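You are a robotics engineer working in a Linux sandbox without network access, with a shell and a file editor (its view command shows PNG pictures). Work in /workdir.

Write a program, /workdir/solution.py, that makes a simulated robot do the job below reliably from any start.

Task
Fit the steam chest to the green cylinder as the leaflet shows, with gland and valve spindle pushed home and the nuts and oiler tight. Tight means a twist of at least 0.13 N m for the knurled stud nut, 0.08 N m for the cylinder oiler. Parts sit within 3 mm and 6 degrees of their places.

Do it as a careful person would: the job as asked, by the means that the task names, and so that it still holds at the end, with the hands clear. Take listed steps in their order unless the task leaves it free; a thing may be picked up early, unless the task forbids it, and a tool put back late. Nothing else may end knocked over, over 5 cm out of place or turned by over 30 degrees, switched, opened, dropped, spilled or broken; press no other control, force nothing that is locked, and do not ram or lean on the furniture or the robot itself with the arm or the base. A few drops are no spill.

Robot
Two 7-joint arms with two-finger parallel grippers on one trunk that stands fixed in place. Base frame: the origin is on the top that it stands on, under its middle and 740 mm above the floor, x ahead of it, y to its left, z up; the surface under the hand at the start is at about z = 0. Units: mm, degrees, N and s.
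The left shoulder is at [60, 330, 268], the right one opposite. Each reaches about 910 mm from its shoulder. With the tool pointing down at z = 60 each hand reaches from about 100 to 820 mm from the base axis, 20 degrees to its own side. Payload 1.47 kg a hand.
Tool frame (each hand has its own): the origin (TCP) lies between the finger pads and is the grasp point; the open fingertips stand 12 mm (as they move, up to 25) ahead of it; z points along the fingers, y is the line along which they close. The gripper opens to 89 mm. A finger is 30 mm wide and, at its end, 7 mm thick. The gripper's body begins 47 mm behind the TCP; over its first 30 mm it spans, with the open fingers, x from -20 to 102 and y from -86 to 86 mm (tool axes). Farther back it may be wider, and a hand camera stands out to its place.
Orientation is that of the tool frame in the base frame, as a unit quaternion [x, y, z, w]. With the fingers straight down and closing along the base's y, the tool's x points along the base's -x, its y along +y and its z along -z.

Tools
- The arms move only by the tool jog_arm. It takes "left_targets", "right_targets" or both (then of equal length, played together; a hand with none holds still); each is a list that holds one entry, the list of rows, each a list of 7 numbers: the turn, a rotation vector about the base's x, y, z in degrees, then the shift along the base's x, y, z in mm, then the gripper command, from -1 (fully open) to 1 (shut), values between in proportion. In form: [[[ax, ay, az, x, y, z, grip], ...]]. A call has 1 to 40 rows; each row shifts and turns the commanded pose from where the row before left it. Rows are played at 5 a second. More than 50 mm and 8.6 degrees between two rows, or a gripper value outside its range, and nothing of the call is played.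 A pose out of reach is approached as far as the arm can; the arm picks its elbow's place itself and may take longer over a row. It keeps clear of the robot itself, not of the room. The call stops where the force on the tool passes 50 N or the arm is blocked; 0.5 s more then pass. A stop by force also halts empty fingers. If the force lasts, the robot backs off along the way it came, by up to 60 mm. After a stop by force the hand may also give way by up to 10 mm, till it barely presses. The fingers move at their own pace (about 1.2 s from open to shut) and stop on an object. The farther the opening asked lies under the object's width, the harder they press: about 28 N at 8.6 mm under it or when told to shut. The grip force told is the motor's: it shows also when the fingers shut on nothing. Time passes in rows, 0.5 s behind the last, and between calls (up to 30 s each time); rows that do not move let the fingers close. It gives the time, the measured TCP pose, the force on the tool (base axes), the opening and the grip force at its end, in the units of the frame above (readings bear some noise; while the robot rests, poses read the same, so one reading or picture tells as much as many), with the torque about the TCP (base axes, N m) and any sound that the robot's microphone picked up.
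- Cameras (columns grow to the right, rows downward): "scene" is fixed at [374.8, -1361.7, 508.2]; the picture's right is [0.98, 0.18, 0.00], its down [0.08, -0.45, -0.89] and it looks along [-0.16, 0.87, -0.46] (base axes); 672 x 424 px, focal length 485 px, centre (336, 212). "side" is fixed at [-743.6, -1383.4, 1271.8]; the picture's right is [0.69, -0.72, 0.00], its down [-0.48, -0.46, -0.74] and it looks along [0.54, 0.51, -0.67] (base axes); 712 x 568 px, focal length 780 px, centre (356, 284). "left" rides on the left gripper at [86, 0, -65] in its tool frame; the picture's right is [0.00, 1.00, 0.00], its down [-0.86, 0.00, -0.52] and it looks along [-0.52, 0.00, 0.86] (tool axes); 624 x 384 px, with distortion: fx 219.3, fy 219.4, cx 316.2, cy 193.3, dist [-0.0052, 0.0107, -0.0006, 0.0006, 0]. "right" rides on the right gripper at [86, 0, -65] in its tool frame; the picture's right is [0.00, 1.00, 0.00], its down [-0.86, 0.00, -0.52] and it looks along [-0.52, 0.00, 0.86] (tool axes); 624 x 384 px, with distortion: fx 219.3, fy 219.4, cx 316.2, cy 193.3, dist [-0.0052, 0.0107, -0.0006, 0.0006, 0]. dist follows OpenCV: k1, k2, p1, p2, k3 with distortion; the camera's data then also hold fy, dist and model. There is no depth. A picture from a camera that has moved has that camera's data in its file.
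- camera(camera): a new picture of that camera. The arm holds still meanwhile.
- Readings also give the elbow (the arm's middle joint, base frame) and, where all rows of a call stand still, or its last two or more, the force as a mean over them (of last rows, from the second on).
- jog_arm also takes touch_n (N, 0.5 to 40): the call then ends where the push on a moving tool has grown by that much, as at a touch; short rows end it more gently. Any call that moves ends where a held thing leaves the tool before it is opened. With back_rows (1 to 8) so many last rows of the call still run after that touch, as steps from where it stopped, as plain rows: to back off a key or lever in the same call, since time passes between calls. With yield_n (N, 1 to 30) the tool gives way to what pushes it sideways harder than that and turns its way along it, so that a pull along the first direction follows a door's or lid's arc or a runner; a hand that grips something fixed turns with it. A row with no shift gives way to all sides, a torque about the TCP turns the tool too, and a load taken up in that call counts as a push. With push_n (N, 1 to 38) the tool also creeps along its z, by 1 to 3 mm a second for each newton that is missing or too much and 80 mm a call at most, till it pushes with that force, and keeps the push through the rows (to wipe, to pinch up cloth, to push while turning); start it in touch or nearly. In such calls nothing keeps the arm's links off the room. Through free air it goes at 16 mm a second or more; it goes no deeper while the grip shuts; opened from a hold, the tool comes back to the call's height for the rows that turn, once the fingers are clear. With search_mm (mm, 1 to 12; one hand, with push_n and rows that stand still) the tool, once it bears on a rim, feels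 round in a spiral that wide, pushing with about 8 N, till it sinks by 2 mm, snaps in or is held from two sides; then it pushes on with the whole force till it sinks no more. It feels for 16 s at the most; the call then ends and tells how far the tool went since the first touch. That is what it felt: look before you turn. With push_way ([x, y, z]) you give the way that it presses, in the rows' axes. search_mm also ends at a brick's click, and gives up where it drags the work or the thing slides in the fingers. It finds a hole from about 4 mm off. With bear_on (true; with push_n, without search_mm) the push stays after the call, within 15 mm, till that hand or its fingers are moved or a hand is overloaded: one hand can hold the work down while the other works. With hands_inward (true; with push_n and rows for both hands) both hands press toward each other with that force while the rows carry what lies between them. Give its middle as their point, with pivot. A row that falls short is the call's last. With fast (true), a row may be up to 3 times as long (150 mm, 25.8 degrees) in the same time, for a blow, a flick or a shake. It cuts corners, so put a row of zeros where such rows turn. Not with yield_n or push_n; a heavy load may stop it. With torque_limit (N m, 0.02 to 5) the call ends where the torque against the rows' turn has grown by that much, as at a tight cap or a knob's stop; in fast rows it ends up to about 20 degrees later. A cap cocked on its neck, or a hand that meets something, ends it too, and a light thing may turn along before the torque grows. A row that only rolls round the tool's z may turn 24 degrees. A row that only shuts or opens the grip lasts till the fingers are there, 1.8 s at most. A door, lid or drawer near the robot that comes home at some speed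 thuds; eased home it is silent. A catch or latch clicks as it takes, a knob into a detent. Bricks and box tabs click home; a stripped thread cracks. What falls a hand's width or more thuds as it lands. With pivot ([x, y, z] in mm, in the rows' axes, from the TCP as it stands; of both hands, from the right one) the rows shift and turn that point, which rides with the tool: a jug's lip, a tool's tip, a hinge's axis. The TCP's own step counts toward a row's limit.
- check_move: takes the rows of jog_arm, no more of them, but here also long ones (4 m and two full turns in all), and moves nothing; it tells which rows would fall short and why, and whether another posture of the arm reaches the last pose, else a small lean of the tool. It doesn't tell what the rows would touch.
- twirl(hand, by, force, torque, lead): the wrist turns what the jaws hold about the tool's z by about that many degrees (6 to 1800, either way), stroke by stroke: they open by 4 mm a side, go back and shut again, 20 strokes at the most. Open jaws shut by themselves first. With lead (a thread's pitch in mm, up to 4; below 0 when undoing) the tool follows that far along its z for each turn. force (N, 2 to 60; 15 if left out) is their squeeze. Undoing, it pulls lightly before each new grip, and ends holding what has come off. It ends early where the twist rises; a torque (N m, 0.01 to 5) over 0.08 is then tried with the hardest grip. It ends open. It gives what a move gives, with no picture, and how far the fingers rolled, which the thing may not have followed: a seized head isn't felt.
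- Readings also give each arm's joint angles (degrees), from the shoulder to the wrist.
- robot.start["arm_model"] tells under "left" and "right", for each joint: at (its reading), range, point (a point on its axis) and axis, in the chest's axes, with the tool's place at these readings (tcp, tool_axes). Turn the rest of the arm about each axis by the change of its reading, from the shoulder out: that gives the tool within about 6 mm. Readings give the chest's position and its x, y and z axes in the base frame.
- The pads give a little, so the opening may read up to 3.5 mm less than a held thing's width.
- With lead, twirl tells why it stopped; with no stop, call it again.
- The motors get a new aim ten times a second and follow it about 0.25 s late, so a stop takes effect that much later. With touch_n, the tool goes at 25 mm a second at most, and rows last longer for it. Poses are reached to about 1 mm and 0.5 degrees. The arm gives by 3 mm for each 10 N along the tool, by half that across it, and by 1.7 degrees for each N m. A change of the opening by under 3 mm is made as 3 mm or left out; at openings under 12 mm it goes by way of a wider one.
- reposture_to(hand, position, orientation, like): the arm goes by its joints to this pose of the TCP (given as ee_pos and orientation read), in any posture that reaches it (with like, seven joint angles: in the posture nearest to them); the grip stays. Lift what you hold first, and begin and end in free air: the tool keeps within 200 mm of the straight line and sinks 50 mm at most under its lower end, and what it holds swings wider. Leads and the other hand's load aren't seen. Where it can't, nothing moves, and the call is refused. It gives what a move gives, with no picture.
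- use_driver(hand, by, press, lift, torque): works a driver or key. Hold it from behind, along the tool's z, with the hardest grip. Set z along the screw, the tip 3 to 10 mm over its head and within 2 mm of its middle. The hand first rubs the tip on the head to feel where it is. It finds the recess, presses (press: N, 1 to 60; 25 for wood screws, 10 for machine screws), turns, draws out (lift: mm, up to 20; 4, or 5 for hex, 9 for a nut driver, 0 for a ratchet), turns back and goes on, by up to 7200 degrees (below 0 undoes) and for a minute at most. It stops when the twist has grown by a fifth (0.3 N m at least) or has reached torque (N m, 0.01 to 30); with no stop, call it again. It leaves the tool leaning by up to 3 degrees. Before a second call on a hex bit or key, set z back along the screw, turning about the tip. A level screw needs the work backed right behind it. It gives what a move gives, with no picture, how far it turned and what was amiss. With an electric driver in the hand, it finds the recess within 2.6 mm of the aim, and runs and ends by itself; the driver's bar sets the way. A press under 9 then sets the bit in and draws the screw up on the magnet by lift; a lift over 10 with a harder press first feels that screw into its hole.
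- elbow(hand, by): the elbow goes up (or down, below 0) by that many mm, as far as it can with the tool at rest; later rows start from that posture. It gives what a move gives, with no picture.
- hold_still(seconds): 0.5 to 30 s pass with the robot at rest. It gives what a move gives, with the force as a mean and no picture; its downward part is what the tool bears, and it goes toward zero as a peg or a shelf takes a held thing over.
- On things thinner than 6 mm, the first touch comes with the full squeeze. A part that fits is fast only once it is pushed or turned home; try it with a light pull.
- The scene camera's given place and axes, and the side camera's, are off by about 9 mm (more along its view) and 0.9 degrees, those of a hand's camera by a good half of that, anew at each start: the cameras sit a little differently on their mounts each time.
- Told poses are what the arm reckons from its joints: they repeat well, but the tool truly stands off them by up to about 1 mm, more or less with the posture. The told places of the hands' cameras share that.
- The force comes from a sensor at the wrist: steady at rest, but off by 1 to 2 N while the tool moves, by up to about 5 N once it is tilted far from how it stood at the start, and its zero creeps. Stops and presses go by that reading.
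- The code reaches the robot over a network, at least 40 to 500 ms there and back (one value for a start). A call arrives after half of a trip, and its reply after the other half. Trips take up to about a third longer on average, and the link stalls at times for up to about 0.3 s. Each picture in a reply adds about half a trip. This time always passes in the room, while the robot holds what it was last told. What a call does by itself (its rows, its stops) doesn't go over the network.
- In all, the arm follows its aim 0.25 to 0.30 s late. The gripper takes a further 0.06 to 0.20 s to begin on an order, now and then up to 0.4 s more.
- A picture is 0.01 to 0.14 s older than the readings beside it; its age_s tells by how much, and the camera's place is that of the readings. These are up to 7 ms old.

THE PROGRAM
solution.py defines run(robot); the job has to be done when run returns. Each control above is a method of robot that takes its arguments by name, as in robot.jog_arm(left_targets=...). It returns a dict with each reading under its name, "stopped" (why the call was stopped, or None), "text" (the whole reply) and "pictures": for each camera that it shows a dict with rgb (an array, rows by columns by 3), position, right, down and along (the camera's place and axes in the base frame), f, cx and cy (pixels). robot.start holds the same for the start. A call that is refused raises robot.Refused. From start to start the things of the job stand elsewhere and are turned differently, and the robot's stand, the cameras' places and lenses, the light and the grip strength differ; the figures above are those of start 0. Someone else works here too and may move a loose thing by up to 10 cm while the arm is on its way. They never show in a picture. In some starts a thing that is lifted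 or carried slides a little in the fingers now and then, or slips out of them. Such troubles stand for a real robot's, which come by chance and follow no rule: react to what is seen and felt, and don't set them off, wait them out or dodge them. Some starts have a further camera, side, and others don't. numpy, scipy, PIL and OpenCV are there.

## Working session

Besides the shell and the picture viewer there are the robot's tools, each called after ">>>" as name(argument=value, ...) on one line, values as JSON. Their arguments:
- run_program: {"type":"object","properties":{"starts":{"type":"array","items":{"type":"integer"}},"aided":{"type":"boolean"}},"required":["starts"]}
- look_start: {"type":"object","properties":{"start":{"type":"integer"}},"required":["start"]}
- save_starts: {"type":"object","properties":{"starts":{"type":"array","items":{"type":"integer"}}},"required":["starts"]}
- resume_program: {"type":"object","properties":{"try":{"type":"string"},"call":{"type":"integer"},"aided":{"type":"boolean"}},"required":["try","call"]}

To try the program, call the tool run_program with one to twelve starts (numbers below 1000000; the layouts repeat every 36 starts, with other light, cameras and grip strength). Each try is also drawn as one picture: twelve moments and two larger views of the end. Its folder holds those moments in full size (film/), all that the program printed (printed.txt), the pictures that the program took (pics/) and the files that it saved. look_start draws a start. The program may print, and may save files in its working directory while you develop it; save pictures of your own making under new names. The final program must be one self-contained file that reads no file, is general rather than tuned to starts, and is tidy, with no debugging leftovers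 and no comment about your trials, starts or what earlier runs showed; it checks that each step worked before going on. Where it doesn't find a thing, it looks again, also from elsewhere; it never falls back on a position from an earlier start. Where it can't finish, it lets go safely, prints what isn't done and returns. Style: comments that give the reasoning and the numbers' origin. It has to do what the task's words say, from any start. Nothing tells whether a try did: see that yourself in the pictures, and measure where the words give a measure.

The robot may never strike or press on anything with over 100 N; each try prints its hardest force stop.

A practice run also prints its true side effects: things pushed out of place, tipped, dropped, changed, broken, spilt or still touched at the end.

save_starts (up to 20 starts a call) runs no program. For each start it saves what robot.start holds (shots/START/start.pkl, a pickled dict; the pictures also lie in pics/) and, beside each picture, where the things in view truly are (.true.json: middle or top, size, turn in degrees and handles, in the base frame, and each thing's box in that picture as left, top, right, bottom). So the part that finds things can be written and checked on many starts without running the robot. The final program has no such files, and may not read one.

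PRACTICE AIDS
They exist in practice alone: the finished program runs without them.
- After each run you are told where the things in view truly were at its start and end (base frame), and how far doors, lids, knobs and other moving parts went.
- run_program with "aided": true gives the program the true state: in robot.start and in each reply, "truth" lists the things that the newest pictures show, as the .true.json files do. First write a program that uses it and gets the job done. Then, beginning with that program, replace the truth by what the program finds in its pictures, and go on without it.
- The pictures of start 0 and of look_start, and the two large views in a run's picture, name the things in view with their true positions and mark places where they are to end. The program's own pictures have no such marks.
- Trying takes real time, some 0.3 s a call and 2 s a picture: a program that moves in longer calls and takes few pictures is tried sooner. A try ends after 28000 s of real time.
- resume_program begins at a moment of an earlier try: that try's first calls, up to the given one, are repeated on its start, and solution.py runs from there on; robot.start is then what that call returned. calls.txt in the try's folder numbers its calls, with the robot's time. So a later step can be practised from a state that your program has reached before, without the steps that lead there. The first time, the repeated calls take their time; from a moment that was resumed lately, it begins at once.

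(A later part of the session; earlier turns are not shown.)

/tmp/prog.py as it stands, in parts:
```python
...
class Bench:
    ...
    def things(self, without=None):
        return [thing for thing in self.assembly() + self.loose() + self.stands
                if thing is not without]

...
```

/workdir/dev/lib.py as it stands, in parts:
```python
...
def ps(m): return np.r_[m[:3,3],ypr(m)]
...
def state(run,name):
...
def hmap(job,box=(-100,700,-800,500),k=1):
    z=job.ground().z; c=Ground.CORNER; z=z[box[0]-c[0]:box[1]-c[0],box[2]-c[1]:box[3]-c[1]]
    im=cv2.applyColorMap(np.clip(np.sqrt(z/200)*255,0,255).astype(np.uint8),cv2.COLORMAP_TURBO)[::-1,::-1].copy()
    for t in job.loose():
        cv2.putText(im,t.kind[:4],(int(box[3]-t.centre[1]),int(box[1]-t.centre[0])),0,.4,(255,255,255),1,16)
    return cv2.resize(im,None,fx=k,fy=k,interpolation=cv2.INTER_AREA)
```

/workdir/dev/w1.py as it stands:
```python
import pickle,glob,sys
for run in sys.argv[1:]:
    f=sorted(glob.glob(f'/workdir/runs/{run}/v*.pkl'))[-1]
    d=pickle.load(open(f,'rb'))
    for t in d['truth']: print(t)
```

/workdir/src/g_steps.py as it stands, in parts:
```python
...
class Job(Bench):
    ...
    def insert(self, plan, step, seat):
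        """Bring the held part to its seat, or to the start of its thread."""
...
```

```bash
cd /workdir; cat src/c_find.py
```

```text
# ------------------------------------------------------------------------------------------
# Finding the parts
# ------------------------------------------------------------------------------------------
COUNTS = {"cylinder": 1, "gasket": 2, "valve": 1, "chest": 1, "gland": 1, "spindle": 1,
          "cover": 1, "nut": 4, "oiler": 1}
KEY_COLOUR = {"cylinder": "steel", "gasket": "copper", "valve": "bronze", "chest": "steel",
              "gland": "brass", "spindle": "steel", "cover": "green", "nut": "brass",
              "oiler": "brass"}
STANDS = {"gasket": "rack", "spindle": "rest"}


def lying(kind, pitch=0, roll=0):
    """A part's pose when it lies on the mat, tipped that way."""
    at = pose(pitch=pitch, roll=roll)
    return moved(at, -apply(at, SHAPES[kind].corners)[:, 2].min() * Z)


# How each part can lie, and after how many degrees of yaw it looks the same again. The first
# way is the one in which it is laid out; it may come to lie in the others later.
RESTING = {
    "cylinder": [(pose(), 360)],
    "gasket": [(pose(20 * Z), 180), (pose(), 180)],
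    "valve": [(pose(), 180), (lying("valve", roll=90), 360), (lying("valve", 90), 360),
              (lying("valve", roll=180), 180)],
    "chest": [(pose(), 180), (lying("chest", roll=90), 360), (lying("chest", 90), 360)],
    "gland": [(lying("gland"), 360), (lying("gland", 90), 60)],
    "spindle": [(pose(25 * Z), 360), (lying("spindle", -2.5), 360)],
    "cover": [(pose(), 180), (lying("cover", roll=149), 360), (lying("cover", 160), 360),
              (lying("cover", 90), 360)],
    "nut": [(pose(), 1), (lying("nut", 90), 180)],
    "oiler": [(lying("oiler", 86), 360), (pose(), 1)],
}


def scale(view, thing):
    """Pixels per millimetre at a thing."""
    return view.focal[0] / max(apply(inv(view.camera), thing.centre)[2], 30)


def silhouette(view, thing, unhidden, border):
    """A thing drawn on a cutout of the picture with a border of some millimetres: the colours'
    numbers, which of those pixels show, and the cutout's slices."""
    pixels = view.pixels(apply(thing.pose, thing.shape.corners))
    border = border * scale(view, thing) + 2
    low = np.clip(pixels.min(0) - border, 0, view.size - 1).astype(int)
    high = np.clip(pixels.max(0) + border, low + 1, view.size).astype(int)
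    canvas = np.zeros((high - low)[::-1], np.uint8)
    view.paint(thing, canvas, low)
    cutout = slice(low[1], high[1]), slice(low[0], high[0])
    return canvas, unhidden[cutout], cutout


def likeness(view, thing, unhidden):
    """How well a thing's colours fill its outline and end there, from 0 to 1. Small patches
    count for more than their area, as it is they that tell one end from the other."""
    canvas, shows, cutout = silhouette(view, thing, unhidden, 6)
    total, weights = 0.0, 1e-6
    for number, colour in enumerate(COLOURS[1:], 2):
        mine = shows & (canvas == number)
        if mine.any():
            seen, area = view.colours[colour][cutout], mine.sum()
            spilt = seen[shows & (canvas == 0)].sum() * (colour == KEY_COLOUR.get(thing.kind))
            total += np.sqrt(area) * seen[mine].sum() / (area + spilt)
            weights += np.sqrt(area)
    return float(total / weights)


def share_in_sight(view, thing, others):
    return view.shows(apply(thing.pose, thing.shape.skin[::3]), others).mean()


def on_our_mat(view, thing, unhidden):
    """The other kits on the bench and the leaflet's drawings have the same colours, but
    they are not surrounded by the blue mat."""
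    canvas, shows, cutout = silhouette(view, thing, unhidden, 25)
    around = shows & (canvas == 0)
    return around.any() and view.colours["mat"][cutout][around].mean() > 0.3


def blobs(view, colour, unhidden):
    """The middle and the area of each patch of a colour."""
    mask = ((view.colours[colour] > 0.4) & unhidden).astype(np.uint8)
    _, _, stats, middles = cv2.connectedComponentsWithStats(mask)
    return [(middle, area) for middle, area in zip(middles[1:], stats[1:, 4]) if area > 30]


def lay_on(view, thing, middle, unhidden):
    """Shift a thing along the bench until its key colour has its middle at a pixel. Returns
    the area that this colour then covers."""
    area = 0
    for _ in range(2):
        canvas, shows, cutout = silhouette(view, thing, unhidden, 0)
        rows, columns = np.nonzero(shows & (canvas == COLOURS.index(KEY_COLOUR[thing.kind]) + 1))
        area = len(rows)
        if area:
            now = columns.mean() + cutout[1].start, rows.mean() + cutout[0].start
            level = thing.centre[2]
            thing.pose = moved(thing.pose, view.on_level(middle, level) - view.on_level(now, level))
    return area


def nudge(view, thing, unhidden):
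    """Shift and turn a thing for as long as its colours fit better."""
    step, best = 0.08 * thing.shape.radius, likeness(view, thing, unhidden)
    for own_shift, yaw in ((X, 0), (Y, 0), (ORIGIN, 4), (X, 0), (Y, 0)):
        for sign in (-1, 1):
            for _ in range(5):
                shift = turn(heading(thing.pose[:, 0]) * Z) @ own_shift * step * sign
                trial = thing.at(pose(thing.centre + shift, sign * yaw) @ pose(-thing.centre)
                                 @ thing.pose)
                score = likeness(view, trial, unhidden)
                if score <= best:
                    break
                best, thing.pose = score, trial.pose


def sliding(thing, shift=2.0, degrees=3.0, rise=0.0):
    """The motions of a thing that rests on something level, in the form that fit_edges takes."""
    back, middle = thing.pose[:3, :3].T, thing.shape.middle
    up = back @ Z
    return np.array([np.r_[shift * back @ X, ORIGIN], np.r_[shift * back @ Y, ORIGIN],
                     np.r_[rise * up, ORIGIN],
                     np.r_[np.radians(degrees) * np.cross(middle, up), degrees * up]]).T


def sharpen(view, thing, others=()):
    """Take a thing's pose from where its colours put it to where its edges are."""
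    pixel = 1 / scale(view, thing)
    reach = 3 * pixel + 0.06 * thing.shape.radius
    for _ in range(3):      # again if the best place was at the rim of the range
        before = thing.centre
        view.scan(thing, lattice((X, reach, 0.75 * pixel), (Y, reach, 0.75 * pixel)),
                  lattice((Z, 9, 3)), others)
        if np.abs(thing.centre - before).max() < reach - pixel:
            break
    fit_edges([view], {thing: sliding(thing)}, others, reaches=(2, 1.5))


def stand_agrees(view, thing, known):
    """A gasket or the spindle lies raised if, and only if, there is wood under it."""
    if thing.kind not in STANDS:
        return True
    level = RESTING[thing.kind][0][0][2, 3]
    stand = Thing(STANDS[thing.kind], pose((*thing.pose[:2, 3], level), heading(thing.pose[:, 0])))
    return (likeness(view, stand, view.unhidden([thing, *known])) > 0.25) == on_stand(thing)


def on_stand(thing):
    return thing.kind in STANDS and 15 < thing.pose[2, 3] < 30


def perched(thing):
    """Whether a part lies on or against something other than the mat or its stand."""
    return not any(angle_between(thing.pose[2, :3], resting[2, :3]) < 1
                   and abs(thing.pose[2, 3] - resting[2, 3]) < 0.5
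                   for resting, _ in RESTING[thing.kind])


def find(view, kinds, known=(), as_laid_out=False):
    """The parts of these kinds that a view shows, other than the known things. A true match
    scores 1.3 to 1.9 for colours and edges together; chance matches stay below."""
    unhidden, found = view.unhidden(known), []
    patches = {colour: blobs(view, colour, unhidden) for colour in map(KEY_COLOUR.get, kinds)}
    for kind in kinds:
        for (middle, area), (way, (resting, period)) in itertools.product(
                patches[KEY_COLOUR[kind]], enumerate(RESTING[kind][:1 if as_laid_out else None])):
            centre = apply(resting, SHAPES[kind].middle)
            spot = view.on_level(middle, centre[2])
            tries = [Thing(kind, pose(spot, yaw) @ pose(-centre) @ resting)
                     for yaw in range(0, period, 8 if kind == "spindle" else 15)]
            if norm(spot - view.camera[:3, 3]) > 520 \
                    or not 0.35 < lay_on(view, tries[0], middle, unhidden) / area < 3.5:
                continue
            for thing in tries[1:]:
                lay_on(view, thing, middle, unhidden)
            tries.sort(key=lambda thing: -likeness(view, thing, unhidden))
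            if likeness(view, tries[0], unhidden) < 0.3 or not on_our_mat(view, tries[0], unhidden):
                continue
            # The colours of the likeliest may fit nearly as well when turned; the edges decide.
            turned = [t for t in tries if norm(difference(t.pose, tries[0].pose)[1]) > 50]
            for thing in [tries[0]] + turned[:1]:
                nudge(view, thing, unhidden)
                sharpen(view, thing, known)
                colours, edges = likeness(view, thing, unhidden), view.support(thing, known)
                thing.score = colours + edges - 0.05 * (way > 0)
                if thing.score > 1.1 and edges > 0.35 and stand_agrees(view, thing, known) \
                        and share_in_sight(view, thing, known) > 0.6:
                    found.append(thing)
    return best_apart(found)


def overlap(a, b):
    """Whether one thing's middle lies within the other, or within 8 mm of it."""
    def within(thing, point):
        own, corners = apply(inv(thing.pose), point), thing.shape.corners
        return (own > corners.min(0) - 8).all() and (own < corners.max(0) + 8).all()
    return within(a, np.r_[b.centre[:2], a.centre[2]]) or within(b, np.r_[a.centre[:2], b.centre[2]])


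def best_apart(things):
    """Of things that claim the same spot, only the one with the best score. A piece of a large
    part can pass for a small part, so size counts too."""
    kept = []
    for thing in sorted(things, key=lambda t: -t.score - 0.004 * t.shape.radius):
        if not any(overlap(thing, other) for other in kept):
            kept.append(thing)
    return kept


def evidence(view, known):
    """For each colour's number, how much each pixel speaks for an unknown thing of that colour,
    rather than for the mat or a known thing. A known thing may hide it, so it counts less."""
    canvas = np.zeros(view.rgb.shape[:2], np.uint8)
    for thing in sorted(known, key=lambda t: t.centre[2]):
        if apply(inv(view.camera), thing.centre)[2] > 0:
            view.paint(thing, canvas)
    seen = np.array([view.colours["mat"], np.maximum(view.colours["steel"], 0.5)]
                    + [view.colours[colour] for colour in COLOURS[1:]], np.float32)
    expected = np.max([cv2.dilate((canvas == number).astype(np.uint8), np.ones((3, 3))) * picture
                       for number, picture in enumerate(seen)], 0)
    gain = np.maximum(seen - expected - 0.15, np.where(canvas > 0, -0.25, -0.8))
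    return (gain * (view.unhidden() & view.inside(np.indices(view.size).T))).astype(np.float32)


def look_up(view, gain, numbers, points):
    column, row = np.moveaxis(np.clip(view.pixels(points) + 0.5, 0, view.size - 1).astype(int), -1, 0)
    return gain[numbers, row, column]


def likely_places(views, gains, shape, around):
    """The four places within 180 mm where the views agree best on an unexplained patch of a
    shape's size, in each of its main colours."""
    places = lattice((X, 180, 6), (Y, 180, 6), (Z, 78, 6)) + (*around[:2], 82)
    numbers = np.flatnonzero(np.bincount(shape.surface[2]) > 0.1 * len(shape.surface[2]))
    votes = np.zeros(len(places))
    for view, gain in zip(views, gains):
        blur = 0.4 * shape.radius * view.focal[0] / 220
        patches = np.array([cv2.GaussianBlur(g, (0, 0), blur) - cv2.GaussianBlur(g, (0, 0), 3 * blur)
                            for g in np.maximum(gain[numbers], 0)])
        vote = look_up(view, patches, np.arange(len(numbers))[:, None], places)
        votes += np.sqrt(np.maximum(vote, 0)).prod(0) ** (1 / len(numbers))
    chosen = []
    for _ in range(4):
        chosen.append(places[votes.argmax()])
        votes[norm(places - chosen[-1], axis=1) < shape.radius + 10] = 0
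    return np.array(chosen)


def colour_fit(views, gains, shape, rotations, centres):
    """For many poses at once: the evidence that the shape covers, per usual area of it."""
    points, normals, numbers, shown = shape.surface
    points = (points - shape.middle) @ rotations.transpose(0, 2, 1) + centres[:, None]
    total = 0
    for view, gain in zip(views, gains):
        eye = unit(np.einsum("hji,hj->hi", rotations, view.camera[:3, 3] - centres))
        areas = np.maximum(eye @ normals.T, 0) * shown[(eye @ DIRECTIONS.T).argmax(1)]
        total += 4 * (areas * look_up(view, gain, numbers, points)).mean(1)
    return total / len(views)


def evolve(views, gains, shape, rotations, place, axes):
    """Start from each rotation near a place, and improve the best 12 of these poses by random
    changes that grow smaller, turning about the given axes only. Returns those poses and their
    colour_fit, the best first."""
    rng, kept, brood = np.random.default_rng(0), 12, 24
    size = 2 + 0.12 * shape.radius
    centres = place + size * rng.normal(size=(len(rotations), 3))
    best = np.argsort(-colour_fit(views, gains, shape, rotations, centres))[:kept]
    for spread in np.geomspace(1, 0.1, 14):
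        shifts, turns = spread * rng.normal(size=(2, kept * brood, 3)) \
            * (np.arange(kept * brood) % brood > 0)[:, None]
        centres = centres[best].repeat(brood, 0) + 0.7 * size * shifts
        rotations = Rotation.from_rotvec(12 * turns * axes, degrees=True).as_matrix() \
            @ rotations[best].repeat(brood, 0)
        scores = colour_fit(views, gains, shape, rotations, centres)
        best = scores.reshape(kept, brood).argmax(1) + brood * np.arange(kept)
    return [(rigid(rotations[i], centres[i]) @ pose(-shape.middle), scores[i])
            for i in sorted(best, key=lambda i: -scores[i])]


def make_out(views, kind, around, known):
    """Find a part that may have fallen anyhow, from views from several sides; None if they
    don't show it. It is taken to lie in one of its usual ways unless another fits clearly better."""
    shape, gains, found = SHAPES[kind], [evidence(view, known) for view in views], []
    searches = [(np.array([turn(yaw * Z) @ at[:3, :3] for yaw in range(360)]), Z)
                for at in {at[2, :3].tobytes(): at for at, _ in RESTING[kind]}.values()]
    searches.append((Rotation.random(2000, random_state=0).as_matrix(), X + Y + Z))
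    for place, (rotations, axes) in itertools.product(likely_places(views, gains, shape, around),
                                                      searches):
        level, tried = axes is Z, []
        for at, colours in evolve(views, gains, shape, rotations, place, axes):
            if len(tried) < (2 if level else 4) and colours > 0.1 and all(
                    norm(np.r_[difference(at, other)]) > 12 for other in tried):
                tried.append(at)
                thing = Thing(kind, at)
                if kind in ("gasket", "chest") and at[2, 2] < 0:    # both sides are the same
                    thing.pose = at @ pose(2 * shape.middle, roll=180)
                fit_edges(views, {thing: sliding(thing, rise=2) if level else [2, 2, 2, 4, 4, 4]},
                          known, reaches=(5, 4, 3, 2, 1.5))
                for resting, _ in RESTING[kind] if level else ():
                    drop = thing.pose[2, 3] - resting[2, 3]
                    if angle_between(thing.pose[2, :3], resting[2, :3]) < 1 and abs(drop) < 2.5:
                        thing.pose = moved(thing.pose, -drop * Z)
                edges = np.mean(sorted(view.support(thing, known) for view in views)[-2:])
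                colours = colour_fit(views, gains, shape, thing.pose[None, :3, :3],
                                     thing.centre[None])[0]
                thing.score = edges + colours + 0.08 * level + 0.08 * (not perched(thing))
                thing.detail = (edges, colours, level)
                if edges > 0.4 and colours > 0.1:
                    found.append(thing)
    make_out.found = found
    return max(found, key=lambda thing: thing.score, default=None)


def rod_end(views, cylinder):
    """1 if the piston rod is at the cylinder's +x end, -1 if at the other. It leaves the end
    cover through a brass nut."""
    votes = sum(end * view.sample("brass", apply(cylinder.pose, [(63 * end, 0, 51)])).sum()
                for view in views for end in (-1, 1))
    return 1 if votes >= 0 else -1


def bore_end(view, chest, others=()):
    """1 if the view shows the chest's bore at its +x end, -1 if at the other, 0 if it can't
    tell. The bore is a grey patch, 12.4 mm wide, in one of the two green end faces."""
    eye = apply(inv(chest.pose), view.camera[:3, 3])
    end = int(np.sign(eye[0]))
    middle = np.array([end * PLATE[0], 0, 13])
    bore, beside = (apply(chest.pose, [middle + (0, y, z) for y in ys for z in (-2, 0, 2)])
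                    for ys in ((-3, 0, 3), (-16, -13, 13, 16)))
    height = 12.4 * end * unit(eye - middle)[0] * scale(view, chest)
    if height < 4 or not view.shows(np.vstack([bore, beside]),
                                    [other for other in others if other is not chest]).all():
        return 0
    bore, beside = view.sample("green", bore).mean(), view.sample("green", beside).mean()
    return 0 if beside < 0.8 else end if bore < 0.4 else -end if bore > 0.9 else 0


def map_the_rest(views, things):
    """Heights, on Ground's grid, of what stands on the bench besides the known things.

    Whatever no view shows as bare mat is an obstacle. The large pale ones are leaflets, which
    lean back from their front edge and rise by 1.4 mm for each millimetre. The others are
    pieces of other kits, about 30 mm high."""
    cell = 5
    grid = np.moveaxis(np.indices(Ground.SIZE // cell), 0, -1) * cell + Ground.CORNER + cell / 2
    points = np.dstack([grid, np.zeros(grid.shape[:2])])
    looked_at, blue, green, pale = np.zeros((4, *grid.shape[:2]), np.uint8)
    for view in views:
        pixels = view.pixels(points)
        column, row = np.moveaxis(np.clip(pixels.round().astype(int), 0, view.size - 1), -1, 0)
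        shows = view.inside(pixels) & view.unhidden()[row, column] \
            & (norm(points - view.camera[:3, 3], axis=2) < 640)
        looked_at |= shows
        for seen, colour in ((blue, "mat"), (green, "green"), (pale, "steel")):
            mask = cv2.erode((view.colours[colour] > 0.4).astype(np.uint8), np.ones((3, 3)))
            _, labels, stats, _ = cv2.connectedComponentsWithStats(mask)
            seen |= shows & ((labels > 0) & (stats[labels, 4] > 1500))[row, column]
    known = (Ground(things).height(points) > 0).astype(np.uint8)
    # Closing by 100 mm bridges the drawings; opening by as much leaves nothing but leaflets.
    paper = cv2.morphologyEx(pale & ~blue & ~known & (grid[..., 0] > 280), cv2.MORPH_CLOSE,
                             np.ones((21, 21))) & ~blue
    paper = cv2.morphologyEx(paper, cv2.MORPH_OPEN, np.ones((15, 21)))
    heights = np.minimum(1.4 * cell * np.cumsum(np.maximum.accumulate(paper), 0), 200)
    # A part also hides a strip of mat beside it, which is no obstacle.
    pieces = looked_at & ~blue & ~green & ~cv2.dilate(known, np.ones((11, 11)))
    pieces = cv2.morphologyEx(pieces, cv2.MORPH_OPEN, np.ones((3, 3))) * (grid[..., 0] > 0)
    heights = np.maximum(cv2.dilate(heights, np.ones((3, 3))), 30 * pieces)
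    return np.kron(heights, np.ones((cell, cell))).astype(np.float32)
```

```bash
cd /workdir; cat dev/q9.py; cat dev/lib.py; cat dev/shim.py; cat dev/run.py; cat dev/x8.py dev/x10.py; cat dev/ed.py
```

```text
from lib import *
import lay
class FR:
    def __init__(s,st): s.start=st
def feasible(job,arm,tool,op):
    w=apply(tool,-WRIST*Z); r=[norm((w-a.shoulder)[:2]) for a in job.arms]
    sk=hand_shape(round(op)).skin; sk=apply(tool,sk[sk[:,2]>-200]); sk=sk[sk[:,2]<330]
    for a in job.arms:
        d=(sk-a.shoulder)[:,:2]; n=norm(d,axis=1)
        if (n<66+16*np.clip(d[:,0]/n,0,1)**2).any(): return False
    return min(r)>200 and abs(arm.usual_roll(tool))<174
def rig(job,log):
    """pretend to move"""
    for a in job.arms:
        a.travel=lambda goal,g,then=(),berth=0,a=a: all(feasible(job,a,t,a.opening) for t in [goal,*then]) or bool(log.append('x'))
        def mv(*p,a=a,**k): a.aim=p[-1]; a.reply=dict(a.reply,**{a.side+'_ee_pos':p[-1][:3,3]})
        a.move=mv
    job.use=lambda a:None
    def pick(part,goals,screwed=False):
        for pl in plans(job.arms,part,goals,job.ground(part),screwed):
            if feasible(job,pl.arm,part.pose@pl.grip,pl.opening) and feasible(job,pl.arm,pl.goal@pl.grip,pl.opening):
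                log.append(f"{pl.arm.side[0]}{attitude(part.pose@pl.grip)[1]:.0f}{'~' if abs(attitude(part.pose@pl.grip)[2])>6 else ''}/{attitude(pl.goal@pl.grip)[1]:.0f}"+('w' if pl.hold.cost>5 else '')+('g' if pl.opening-pl.hold.width<9 else '')+' '); part.stand=None; job.cur=part; return pl
            log.append('x')
    job.pick_up=pick; job.lift=lambda a:None
    def put(arm,goal,berth=0): job.cur.pose=goal; return True
    job.put_down=put
    sh=job.shove
    def shove(p): log.append("SHOVE "); return sh(p)
    job.shove=shove
def note(*a): pass
import builtins
if __name__=='__main__':
  globals()['note']=note; Bench.shove.__globals__['note']=note
  for s in map(int,sys.argv[1:]):
    job=Job(FR(pickle.load(open(f'/workdir/shots/{s}/start.pkl','rb')))); T=[x for x in map(from_truth,lay.things(s)) if x]
    c=[t for t in T if t.kind=='cylinder']
    if not c: print(s,'no cylinder'); continue
    job.cylinder=c[0]; job.parts=[t for t in T if t.kind!='cylinder']; out=[]; log=[]; rig(job,log)
    for p in job.parts:
        if on_stand(p): p.stand=Thing(STANDS[p.kind],p.pose); job.stands.append(p.stand)
    for a in job.arms: a.parked=True
    for step in STEPS:
        P=job.loose(step.kind)
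        if not P: continue
        p=min(P,key=lambda p:norm(p.centre-job.cylinder.centre)); t0=time.time(); log.clear()
        try: pl,seat=job.fetch(p,step.seats,step.twist>0)
        except Setback as e: log.append('FAIL'); seat=step.seats[0]
        txt=''.join(log).strip()
        import re; txt=re.sub(r'x{3,}',lambda m:f'x{len(m[0])}:',txt)
        if not re.fullmatch(r'[lr]-?\d+/-?\d+',txt) or time.time()-t0>5: out.append(f'{step.kind[:4]} {txt}'+(f' [{time.time()-t0:.0f}s]' if time.time()-t0>5 else ''))
        job.parts.remove(p); job.fitted.append(p); p.pose=job.cylinder.pose@seat
    print(s,f'({len(job.fitted)})','; '.join(out),flush=True)
import glob,pickle,sys,os,json,time
src=''.join(open(f).read() for f in sorted(glob.glob('/workdir/src/*.py')))
open('/tmp/prog.py','w').write(src)
exec(compile(src,'/tmp/prog.py','exec'))
np.set_printoptions(precision=2,suppress=True,linewidth=170)
MOUNT=rigid(Rotation.from_matrix(np.array([[0,1,0],[-.857,0,-.515],[-.515,0,.857]]).T).as_matrix(),[86,0,-65])
class FakeArm:
    def __init__(s,side='right',width=89): s.side=side; s.width=width; s.told_mount=MOUNT; s.mount_error=np.eye(4); s.mat_colour=np.array([-0.25,0,4.4])
def ypr(m):
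    return Rotation.from_matrix(m[:3,:3]).as_euler('ZYX',degrees=True)
def ps(m): return np.r_[m[:3,3],ypr(m)]
def overlay(v,things,k=4,pad=10,others=(),wire=False,box=None,txt=None):
    U=[];W=[]
    for t in things:
        P,T=v.visible_edges(t,list(things)+list(others)); U.append(v.pixels(apply(t.pose,P))); W.append(v.pixels(apply(t.pose,t.shape.corners)))
    u=np.vstack(U); w=np.vstack(W)
    a=np.clip(w.min(0).astype(int)-pad,0,v.size-8); b=np.clip(w.max(0).astype(int)+pad,a+8,v.size)
    if box is not None: a=np.array(box[:2]); b=np.array(box[2:])
    if k is None: k=max(1,min(8,int(min(470/(b-a)[0],470/(b-a)[1])*4)/4))
    im=cv2.resize(v.rgb[a[1]:b[1],a[0]:b[0],::-1],None,fx=k,fy=k,interpolation=cv2.INTER_CUBIC)
    if wire:
        for t in things:
            for c,C,_ in t.shape.solids:
                h=cv2.convexHull((((v.pixels(apply(t.pose,C))-a+.5)*k-.5)*16).astype(np.int32)); cv2.polylines(im,[h],True,(0,255,255),1,16,4)
    for p in (u-a+.5)*k-.5: cv2.circle(im,(int(p[0]*16),int(p[1]*16)),20,(0,0,255),-1,16,4)
    if txt: cv2.putText(im,txt,(3,14),0,.45,(255,255,255),1,16)
    return im
def grid(ims,nc,fn='/workdir/dev/m.png'):
    h=max(i.shape[0] for i in ims); w=max(i.shape[1] for i in ims)
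    nr=-(-len(ims)//nc); M=np.zeros((nr*h,nc*w,3),np.uint8)
    for k,i in enumerate(ims): M[k//nc*h:k//nc*h+i.shape[0],k%nc*w:k%nc*w+i.shape[1]]=i
    cv2.imwrite(fn,M)
KIND={'green cylinder':'cylinder','copper gasket':'gasket','slide valve':'valve','steam chest':'chest','brass gland':'gland','valve spindle':'spindle','chest cover':'cover','knurled stud nut':'nut','cylinder oiler':'oiler'}
def from_truth(t):
    k=KIND.get(t['name'])
    if not k: return None
    R=pose(yaw=t['yaw'])
    if k=='oiler' and t['tilt']>45: R=pose(yaw=t['yaw']+180,pitch=86)
    mid=SHAPES[k].middle if k!='cylinder' else np.array([19,0,65])
    R[:3,3]=np.array(t['centre'])-R[:3,:3]@mid
    return Thing(k,R)
def load(run,cal=True):
    A={'left':FakeArm('left'),'right':FakeArm('right')}; V=[]
    for f in sorted(glob.glob(f'/workdir/runs/{run}/v*.pkl')):
        d=pickle.load(open(f,'rb')); a=A[d['side']]; a.width=d.get('width',89); a.told_mount=d.get('told_mount',MOUNT)
        if 'mount_error' in d: a.mount_error=d['mount_error']
        p=dict(d['picture']); p['rgb']=cv2.imdecode(p['rgb'],1); v=View(p,a); v.d=d; v.n=int(f[-8:-4]); v.truth=[x for x in map(from_truth,d['truth'] or []) if x]; v.run=run; V.append(v)
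    f=f'/workdir/runs/{run}/cal.pkl'
    if cal and os.path.exists(f):
        for h,m in pickle.load(open(f,'rb')).items(): A[h].mount_error=m
    return V,A
def world(V):
    o={}
    for v in V:
        for t in v.truth: o[(t.kind,tuple(t.centre.round()))]=t
    return list(o.values())
def note(*a): print('  #',*a)
def jobat(v):
    """a Job as it was when the picture was taken"""
    d=v.d; j=Job.__new__(Job); a=v.arm; a.mount_error=d['mount_error']; a.width=d['width']; a.in_hand=d['in_hand']; a.holding=None
    j.arms=[a]; j.parts=[]; j.fitted=[]; j.stands=[]; j.heights=None; j.columns=[]; j.bore_known=False
    for k,p,s in d['things']:
        t=Thing(k,p)
        if k=='cylinder': j.cylinder=t
        elif k in('rack','rest'): j.stands.append(t)
        elif s is None or isinstance(s,str): j.parts.append(t); t.lost=s=='lost'
        else:
            t.step=STEPS[s] if np.ndim(s)==0 else min([x for x in STEPS if x.kind==k],key=lambda x:norm(x.seats[0][:3,3]-s[:3,3])); j.fitted.append(t)
    j.fitted.sort(key=lambda t:[x.name for x in STEPS].index(t.step.name))
    if d['holding']: a.holding=min([t for t in j.parts if t.kind==d['holding']],key=lambda t:norm(t.centre-v.tool[:3,3]))
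    return j
def getv(run,n):
    return [v for v in load(run)[0] if v.n==n][0]
def state(run,name):
    f=glob.glob(f'/workdir/runs/{run}/{name}*.pkl'); f.sort(key=lambda x:int(x.split('_')[-1][:-4])); st=pickle.load(open(f[0],'rb'))
    job=Job.__new__(Job); job.arms=[]
    for side,d in zip(('left','right'),st['arms']):
        a=Arm.__new__(Arm); a.__dict__.update(d); a.side=side; a.holding=a.in_hand=a.way_out=a.taken_from=None; a.calibrated=True; job.arms.append(a)
    job.left,job.right=job.arms
    job.cylinder=Thing('cylinder',st['cyl']); job.parts=[]; job.fitted=[]; job.stands=[Thing(k,p) for k,p in st['stands']]; job.searches=0; job.ready=True
    for k,p,lost,s,sd in st['parts']:
        t=Thing(k,p); t.lost=lost; t.step=None if s is None else STEPS[s]; t.stand=None if sd is None else job.stands[sd]; (job.parts if s is None else job.fitted).append(t)
    job.heights=np.kron(st['heights'],np.ones((5,5))).astype(np.float32); job.bore_known=st['bore']
    return job
def tp(m): return np.r_[m[:3,3],attitude(m)]
def hmap(job,box=(-100,700,-800,500),k=1):
    z=job.ground().z; c=Ground.CORNER; z=z[box[0]-c[0]:box[1]-c[0],box[2]-c[1]:box[3]-c[1]]
    im=cv2.applyColorMap(np.clip(np.sqrt(z/200)*255,0,255).astype(np.uint8),cv2.COLORMAP_TURBO)[::-1,::-1].copy()
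    for t in job.loose():
        cv2.putText(im,t.kind[:4],(int(box[3]-t.centre[1]),int(box[1]-t.centre[0])),0,.4,(255,255,255),1,16)
    return cv2.resize(im,None,fx=k,fy=k,interpolation=cv2.INTER_AREA)


# ---- dev shim ----
import pickle, time as _time, os as _os
np.set_printoptions(precision=2, suppress=True, linewidth=170)
def ps(m): return np.r_[m[:3,3],Rotation.from_matrix(m[:3,:3]).as_euler('ZYX',degrees=True)]
def tp(m): return np.r_[m[:3,3],attitude(m)]
KIND={'green cylinder':'cylinder','copper gasket':'gasket','slide valve':'valve','steam chest':'chest','brass gland':'gland','valve spindle':'spindle','chest cover':'cover','knurled stud nut':'nut','cylinder oiler':'oiler'}
def from_truth(t):
    k=KIND.get(t['name'])
    if not k: return None
    R=pose(yaw=t['yaw'])
    if k=='oiler' and t['tilt']>45: R=pose(yaw=t['yaw']+180,pitch=86)
    mid=SHAPES[k].middle if k!='cylinder' else np.array([19,0,65])
    R[:3,3]=np.array(t['centre'])-R[:3,:3]@mid
    return Thing(k,R)
class Spy:
    def __init__(s,r):
        s.r=r; s.start=r.start; s.Refused=r.Refused; s.n=0; s.log=open('log.txt','w'); s.truth=r.start.get('truth',[]); s.clock=0; s.t0=_time.time(); s.arms={}; s.npic=0; s.job=None
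    def note(s,*a): print(*a,file=s.log,flush=True)
    def __getattr__(s,name):
        f=getattr(s.r,name)
        def call(**k):
            s.n+=1
            try: r=f(**k)
            except s.Refused as e:
                s.note(s.n,name,'REFUSED',e); raise
            s.clock=r.get('clock',s.clock)
            if r.get('truth'): s.truth=r['truth']
            h=k.get('hand') or k.get('camera') or ('left' if 'left_targets' in k else 'right')
            o={a:(np.round(b,2).tolist() if not isinstance(b,(str,bool)) else b) for a,b in k.items() if 'targets' not in a and a not in('hand','camera')}
            if name=='camera':
                a=s.arms.get(h); s.npic+=1
                d={'picture':r['pictures'][h],'truth':r.get('truth'),'side':h}
                if a: d.update(width=a.width,told_mount=a.told_mount,mount_error=a.mount_error,holding=a.holding and a.holding.kind,in_hand=a.in_hand)
                j=getattr(s,'job',None)
                if j and j.cylinder: d['things']=[(t.kind,t.pose,[x.name for x in STEPS].index(t.step.name) if t.step else 'lost' if t.lost else None) for t in [j.cylinder]+j.fitted+j.parts+j.stands]
                ok,png=cv2.imencode('.png',d['picture']['rgb']); d['picture']=dict(d['picture'],rgb=png)
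                pickle.dump(d,open('v%04d.pkl'%s.n,'wb')); s.note(s.n,'camera',h)
            elif name=='check_move': s.note(s.n,'check',h,len(k[h+'_targets'][0]),r['text'][:170].replace('\n',' '))
            elif h+'_ee_pos' in r:
                m=rigid(Rotation.from_quat(r[h+'_orientation']).as_matrix(),r[h+'_ee_pos']); a=s.arms.get(h)
                ex=[l for l in r['text'].split('\n') if not l.startswith(('left','right','chest','clock','stopped','stops so','joints allow'))]
                s.note(s.n,'%.0fs'%s.clock,name[:5],h[0],len(k[h+'_targets'][0]) if h+'_targets' in k else '',o or '',tp(m).round(1),'e',(m[:3,3]-a.aim[:3,3]).round(1) if a else '','F',r[h+'_force'],'T',r[h+'_wrist_torque'],'w',r[h+'_width'],'J7',r[h+'_joint angles'][6],'el',round(r[h+'_elbow'][2]),(r['stopped'] or '')[:100],ex or '')
            return r
        return call
import traceback, base64
SPY=None
def note(*a):
    if a[0]=='=====':
        SPY.note(*a,'cpu %.0f real %.0f'%(_time.process_time(),_time.time()-SPY.t0))
        if a[1]>=LAST: raise Enough()
        if SPY.job.ready and not any(x.holding for x in SPY.job.arms): dump(SPY.job,a[1],SPY)
    else: SPY.note('   #',*a)
    if a[0]=='SETBACK' and not isinstance(a[1],Setback): SPY.note(traceback.format_exc())
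class Enough(BaseException): pass
def dump(job,k,spy):
    def th(t): return (t.kind,t.pose,t.lost,t.step and [s.name for s in STEPS].index(t.step.name),t.stand and job.stands.index(t.stand))
    st=dict(cyl=job.cylinder.pose,parts=[th(t) for t in job.fitted+job.parts],stands=[(s.kind,s.pose) for s in job.stands],heights=job.heights[::5,::5].astype(np.uint8),bore=job.bore_known,
      arms=[{n:getattr(a,n) for n in ('mount_error','mat_colour','aim','landings','opening','parked','told_mount','shoulder','roll_sign')} for a in job.arms])
    pickle.dump(st,open('s%02d_%d.pkl'%(k,spy.n),'wb'))
def restore(job,robot,st):
    job.arms=[]
    for side,d in zip(('left','right'),st['arms']):
        a=Arm.__new__(Arm); a.__dict__.update(d); a.robot=robot; a.side=side; a.holding=a.in_hand=a.way_out=a.taken_from=None; a.calibrated=True; job.arms.append(a)
    r=robot.hold_still(seconds=.5)
    for a in job.arms: a.reply=r
    job.left,job.right=job.arms
    job.cylinder=Thing('cylinder',st['cyl']); job.parts=[]; job.fitted=[]; job.stands=[Thing(k,p) for k,p in st['stands']]; job.searches=0; job.ready=True
    for k,p,lost,s,sd in st['parts']:
        t=Thing(k,p); t.lost=lost; t.step=None if s is None else STEPS[s]; t.stand=None if sd is None else job.stands[sd]; (job.parts if s is None else job.fitted).append(t)
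    job.heights=np.kron(st['heights'],np.ones((5,5))).astype(np.float32); job.bore_known=st['bore']
_init=Job.__init__
def __init(job,robot):
    if STATE:
        import zlib; restore(job,robot,pickle.loads(zlib.decompress(base64.b64decode(STATE))))
    else: _init(job,robot)
    SPY.arms={a.side:a for a in job.arms}; SPY.job=job
Job.__init__=__init
_run=run
def run(robot):
    global SPY
    SPY=spy=Spy(robot)
    try: _run(spy)
    except Enough: pass
    except Exception as e:
        spy.note(traceback.format_exc()); print('CRASH',repr(e))
    print(round(spy.clock),'s; real',round(_time.time()-spy.t0),'cpu',round(_time.process_time()))
Job.TRIES=5
# drop each part once on its way to the seat
DROP={'armed':False,'done':set(),'rng':None}
_mv=Arm.move
def _move(self,*poses,**k):
    if DROP['armed'] and self.holding and k.get('step')==49:
        DROP['armed']=False; rng=DROP['rng']
        rows=self.rows(self.aim,list(poses),49,8.5); n=int(rng.integers(1,len(rows)+1)); n=min(n,36)
        part=self.holding; w=self.width; op=float(np.clip(1-2*(w+16)/89,-1,1))
        rows=rows[:n]+[r[:6]+[op] for r in (rows[n:n+2]+[[0.]*7]*3)[:3]]
        r=self.robot.jog_arm(**{self.side+'_targets':[rows]}); self.holding=None; self.reply=r; self.aim=self.tool
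        part.pose=self.tool@self.in_hand; part.lost=True; note('DROP',part.kind,n,ps(part.pose))
        raise Setback('dropped on purpose')
    return _mv(self,*poses,**k)
Arm.move=_move
_ta=Job.take_aim
def _take_aim(job,arm,step,seat):
    if DROP['rng'] is None: DROP['rng']=np.random.default_rng(int(abs(job.cylinder.pose[:3,3]).sum()*1000))
    if step.name not in DROP['done']: DROP['done'].add(step.name); DROP['armed']=True
    if step.twist and not DROP['armed']:
        job.clear_hands(); p=job.choose(step.kind); job.parts.remove(p); p.step=step; DROP['skipped']=DROP.get('skipped',[])+[step]; job.stands.append(p); raise Setback('enough of this one')
    _ta(job,arm,step,seat)
Job.take_aim=_take_aim
Job.undone=lambda job:[s for s in STEPS if not any(p.step is s for p in job.fitted) and not any(s is x for x in DROP.get('skipped',[])) and s.name not in ('nut 3','nut 4')]
DROP['done']|={'the first gasket','the slide valve','the chest'}
_lg=Bench.let_go
def _let_go(arm):
    if arm.holding and arm.holding.kind=='valve':
        note('VALVE before'); arm.look(); part=arm.holding; arm.holding=None; w=arm.width
        arm.grip(w+12); note('VALVE open'); arm.look(); arm.reply=dict(arm.reply,**{arm.side+'_width':w})
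    _lg(arm)
Bench.let_go=staticmethod(_let_go)
def sub(f,a,b,n=1):
    f='/workdir/src/'+f; s=open(f).read(); assert a in s,(f,a); open(f,'w').write(s.replace(a,b,n))
def between(f,a,b,new):
    f='/workdir/src/'+f; s=open(f).read(); i=s.index(a); j=s.index(b,i) if b else len(s); open(f,'w').write(s[:i]+new+s[j:])
A,B,C,D,E,F,G='a_shapes.py b_edges.py c_find.py d_motion.py e_plan.py f_job.py g_steps.py'.split()
```

```bash
cd /workdir; grep "=====\|SETBACK\|# " runs/053_start22/log.txt | cut -c1-220 | tail -60; ls runs/053_start22 | head -40
```

```text
   # grasp spindle (array([0., 1., 0.]), 15)  [ 369.68 -380.53   26.83 -168.34    0.      0.  ] 0.0
   # assembly [ 294.84 -284.17   -0.89  -89.98   -0.02    0.01] 0.72 171
   # slide spindle 0.6 [ 0.1  -1.   -0.7   0.03 -0.08 -0.07]
   # eased 0.6 [-0.1  -0.4  -0.3   0.02 -0.04 -0.02]
   # assembly [ 294.84 -283.9    -1.1   -89.98    0.01   -0.  ] 0.78 196
   # seated spindle [-1.04 -1.16 -0.46] 1.2296882707642567 0.8 0.36
===== 6 the second gasket cpu 94 real 563
   # grasp gasket (array([0., 1., 0.]), 14)  [161.03  15.5   39.96 -88.42   0.     0.  ] 6.269333003195342
   # DROP gasket 6 [ 232.66 -141.5   119.74   90.65   -0.16   -0.16]
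   # SETBACK dropped on purpose
===== 6 the second gasket cpu 98 real 581
   # make_out gasket (array([ 243.53, -103.48,    0.  ,   95.42,    0.  ,    0.  ]), array([1.  , 1.24, 1.  ]), False)
   # assembly [ 295.2  -285.55    0.03  -89.5    -0.03    0.08] 0.73 463
   # grasp gasket (array([0., 1., 0.]), 58) pinch [ 243.99 -110.05   25.08   95.36  -20.      0.  ] 0.0
   # assembly [ 295.13 -284.64   -0.42  -89.9     0.03    0.  ] 0.79 295
   # slide gasket 20.5 [ 0.    0.    0.4  -0.01  0.01  0.  ]
   # slide gasket 7.3 [ 0.2  -0.2   1.2  -0.02  0.05 -0.02]
   # slide gasket 0.6 [-0.1  -0.5   1.2   0.04  0.04  0.  ]
   # assembly [ 295.22 -284.97   -0.46  -89.78    0.      0.01] 0.76 240
   # seated gasket [-0.53  0.02  0.05] 0.8968385570700512 0.98 0.89
===== 7 the cover cpu 110 real 668
   # grasp cover (array([0., 1., 0.]), 58)  [ 163.9  -195.29   28.09 -175.24   25.      0.  ] 0.0
   # DROP cover 24 [ 295.95 -296.62  171.09   90.31   -0.17   -0.26]
   # SETBACK dropped on purpose
===== 7 the cover cpu 113 real 688
   # assembly [ 294.71 -284.98    0.23  -89.59    0.02   -0.01] 0.34 476
   # assembly [ 294.71 -284.98    0.23  -89.59    0.02   -0.01] 0.34 476
   # make_out cover (array([ 316.82, -292.95,  129.76,  -89.48,    0.  ,    0.  ]), array([0.89, 0.76, 1.  ]), True)
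   # assembly [ 295.41 -285.28    0.42  -89.45   -0.      0.01] 0.53 169
   # assembly [ 294.64 -284.73   -0.25  -89.78    0.01   -0.02] 0.64 215
   # grasp cover (array([0., 1., 0.]), 58)  [ 316.18 -293.43  152.49   90.37    0.      0.  ] 2.6645352591003757e-15
   # grasp cover (array([0., 1., 0.]), 58)  [ 399.71   16.35   23.73 -179.93    0.      0.  ] 0.0
   # assembly [ 294.7  -284.36   -0.37  -89.71   -0.04    0.01] 0.83 230
   # slide cover 21.1 [ 0.3   0.2   0.   -0.02  0.02  0.  ]
   # slide cover 5.3 [ 1.4  -0.1   0.6  -0.07  0.    0.06]
   # slide cover 0.3 [ 0.9   0.1   0.6  -0.1  -0.02  0.03]
   # assembly [ 294.95 -284.04   -0.36  -89.56    0.01    0.01] 0.79 132
   # seated cover [-0.07 -0.52 -0.26] 0.5006066046297846 0.89 0.92
===== 8 nut 1 cpu 142 real 822
   # SETBACK there is no grip from which the nut can be fitted
===== 8 nut 1 cpu 145 real 835
   # assembly [ 295.08 -283.79   -0.37  -89.42    0.12    0.01] 0.69 291
   # make_out nut (array([ 199.59, -298.19,    0.  ,  -69.29,    0.  ,    0.  ]), array([0.99, 0.43, 1.  ]), False)
   # assembly [ 295.57 -285.57    1.62  -89.57   -0.02    0.02] 0.65 349
   # SETBACK there is no grip from which the nut can be fitted
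===== 8 nut 1 cpu 157 real 875
   # assembly [ 295.45 -283.67   -0.22  -89.62    0.06   -0.08] 0.83 218
   # make_out nut (array([ 199.51, -297.63,    0.  ,   37.72,    0.  ,    0.  ]), array([1. , 0.4, 1. ]), False)
   # assembly [ 295.8  -285.47    1.07  -89.54   -0.03    0.02] 0.68 347
   # SETBACK there is no grip from which the nut can be fitted
===== 8 nut 1 cpu 168 real 912
   # assembly [ 295.33 -283.7    -0.18  -89.58   -0.07   -0.  ] 0.77 170
   # make_out nut (array([ 199.96, -297.24,    0.  ,  176.52,    0.  ,    0.  ]), array([1.  , 0.51, 1.  ]), False)
   # assembly [ 295.67 -285.59    1.17  -89.46   -0.01    0.03] 0.67 348
   # SETBACK there is no grip from which the nut can be fitted
===== 8 nut 1 cpu 179 real 952
   # assembly [ 294.96 -283.97   -0.59  -89.66    0.1     0.03] 0.76 246
   # make_out nut (array([ 200.08, -297.48,    0.  ,  -35.09,    0.  ,    0.  ]), array([0.95, 0.38, 1.  ]), False)
   # assembly [ 295.68 -285.74    1.17  -89.59   -0.02    0.03] 0.65 350
   # SETBACK there is no grip from which the nut can be fitted
calls.txt
film
film.png
log.txt
pics
printed.txt
s02_80.pkl
s03_115.pkl
s04_143.pkl
s04_157.pkl
s05_226.pkl
s05_237.pkl
s05_277.pkl
s06_317.pkl
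s06_328.pkl
s07_371.pkl
s07_382.pkl
s08_440.pkl
s08_449.pkl
s08_478.pkl
s08_499.pkl
s08_522.pkl
solution.py
v0005.pkl
v0008.pkl
v0013.pkl
v0016.pkl
v0019.pkl
v0022.pkl
v0025.pkl
v0028.pkl
v0031.pkl
v0034.pkl
v0039.pkl
v0042.pkl
v0045.pkl
v0048.pkl
v0053.pkl
v0062.pkl
v0080.pkl
```

```bash
cd /workdir/dev; cat > /tmp/a1.py <<'E'
import sys; sys.path.insert(0,'/workdir/dev')
from lib import *
job=state('053_start22','s08')
for t in job.things(): print(t.kind, ps(t.pose))
cv2.imwrite('/workdir/dev/m.png',hmap(job,(-100,600,-700,200),1))
E
python /tmp/a1.py; sed -n '/===== 8 nut 1/,$p' ../runs/053_start22/log.txt | head -24 | cut -c1-260; python w1.py 053_start22 | head -30
```

```text
cylinder [ 294.95 -284.04   -0.36  -89.56    0.01    0.01]
gasket [ 294.47 -283.05   77.56  -89.53    0.21   -0.11]
valve [ 294.94 -284.1    77.73  -89.79    0.05   -0.08]
chest [ 294.78 -283.59   79.39  -89.99    0.12   -0.27]
gland [ 293.77 -332.71   92.78  -89.24    0.6     0.01]
spindle [ 294.11 -345.11   92.16  -90.72    0.38    0.01]
gasket [ 295.11 -283.79  105.68   89.94   -0.68    0.29]
cover [ 294.4  -284.    107.38   90.08    0.3    -0.13]
nut [ 449.43 -125.45    0.     -5.      0.      0.  ]
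nut [ 391.87 -125.61    0.     12.      0.      0.  ]
nut [ 305.57 -420.21    0.     -0.      0.      0.  ]
oiler [  54.66 -417.73   11.08 -104.79   86.     -0.  ]
nut [ 199.79 -298.25    0.      5.      0.      0.  ]
rack [234.91  17.3   20.    91.61   0.     0.  ]
rack [137.97  13.77  20.    91.08   0.     0.  ]
rest [ 237.84 -655.72   25.   -105.14    0.      0.  ]
===== 8 nut 1 cpu 142 real 822
441 check right 12 right hand would fall short: row 10, 11, 12 (row 10: the arm would meet the robot's body; short by 61.0 mm and 0.0 degrees; no clear posture reaches the last pose from he
442 check right 11 every row is in reach
443 817s jog_a r 21  [ 159.5 -689.8  301.   120.2    0.1    0.1] e [-0.5  0.2  1. ] F [-0.4, 0.4, 0.1] T [-0.05, -0.05, 0.01] w 89.0 J7 30.6 el 431  
444 check left 21 left hand would fall short: row 19, 20, 21 (row 19: the arm would meet the other arm; short by 88.0 mm and 0.0 degrees; no clear posture reaches the last pose from here)
445 check right 15 right hand would fall short: row 14, 15 (row 14: the arm would meet the robot's body; short by 58.0 mm and 0.0 degrees; no clear posture reaches the last pose from here; 
446 check right 13 right hand would fall short: row 13 (row 13: the arm would meet the robot's body; short by 61.0 mm and 0.0 degrees; no clear posture reaches the last pose from here; it d
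447 check left 20 left hand would fall short: row 20 (row 20: the arm would meet the robot's body; short by 45.0 mm and 0.0 degrees; no clear posture reaches the last pose from here; it do
448 check left 18 left hand would fall short: row 18 (row 18: the arm would meet the robot's body; short by 45.0 mm and 0.0 degrees; no clear posture reaches the last pose from here; it do
449 check left 26 left hand would fall short: row 26 (row 26: the arm would meet the robot's body; short by 45.0 mm and 0.0 degrees; no clear posture reaches the last pose from here; it do
   # SETBACK there is no grip from which the nut can be fitted
===== 8 nut 1 cpu 145 real 835
450 check right 10 every row is in reach
451 823s jog_a r 17  [ 267.9 -303.8  152.7  174.9   19.9    0.1] e [ 0.   0.4 -0.6] F [0.0, 0.2, 0.0] T [-0.01, 0.01, 0.02] w 89.0 J7 40.1 el 482  
452 camera right
   # assembly [ 295.08 -283.79   -0.37  -89.42    0.12    0.01] 0.69 291
453 check right 10 every row is in reach
454 829s jog_a r 20  [ 205.8 -229.7  141.7  -95.1   19.9    0.1] e [ 0.1  0.4 -0.5] F [-0.3, 0.4, -0.1] T [-0.04, -0.05, 0.03] w 89.0 J7 -4.0 el 468  
455 camera right
456 check right 11 right hand would fall short: row 11 (row 11: the arm would meet the robot's body; short by 44.0 mm and 0.0 degrees; another posture of the arm reaches the last pose)
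457 check right 16 right hand would fall short: row 12, 13, 14, 15, 16 (row 12: joint 3, 7 at its end (1 is at the shoulder); short by 1.0 mm and 7.0 degrees; another posture of the arm rea
458 check right 13 every row is in reach
459 837s jog_a r 35  [ 199.5 -304.9  133.1   84.6  -20.2   -0.1] e [ 0.3  0.1 -0.3] F [-0.3, 0.3, 0.1] T [-0.03, -0.03, 0.02] w 89.0 J7 147.0 el 444  
460 camera rightTraceback (most recent call last):
  File "/workdir/dev/w1.py", line 5, in <module>
    for t in d['truth']: print(t)
             ~^^^^^^^^^
TypeError: 'NoneType' object is not iterable
```

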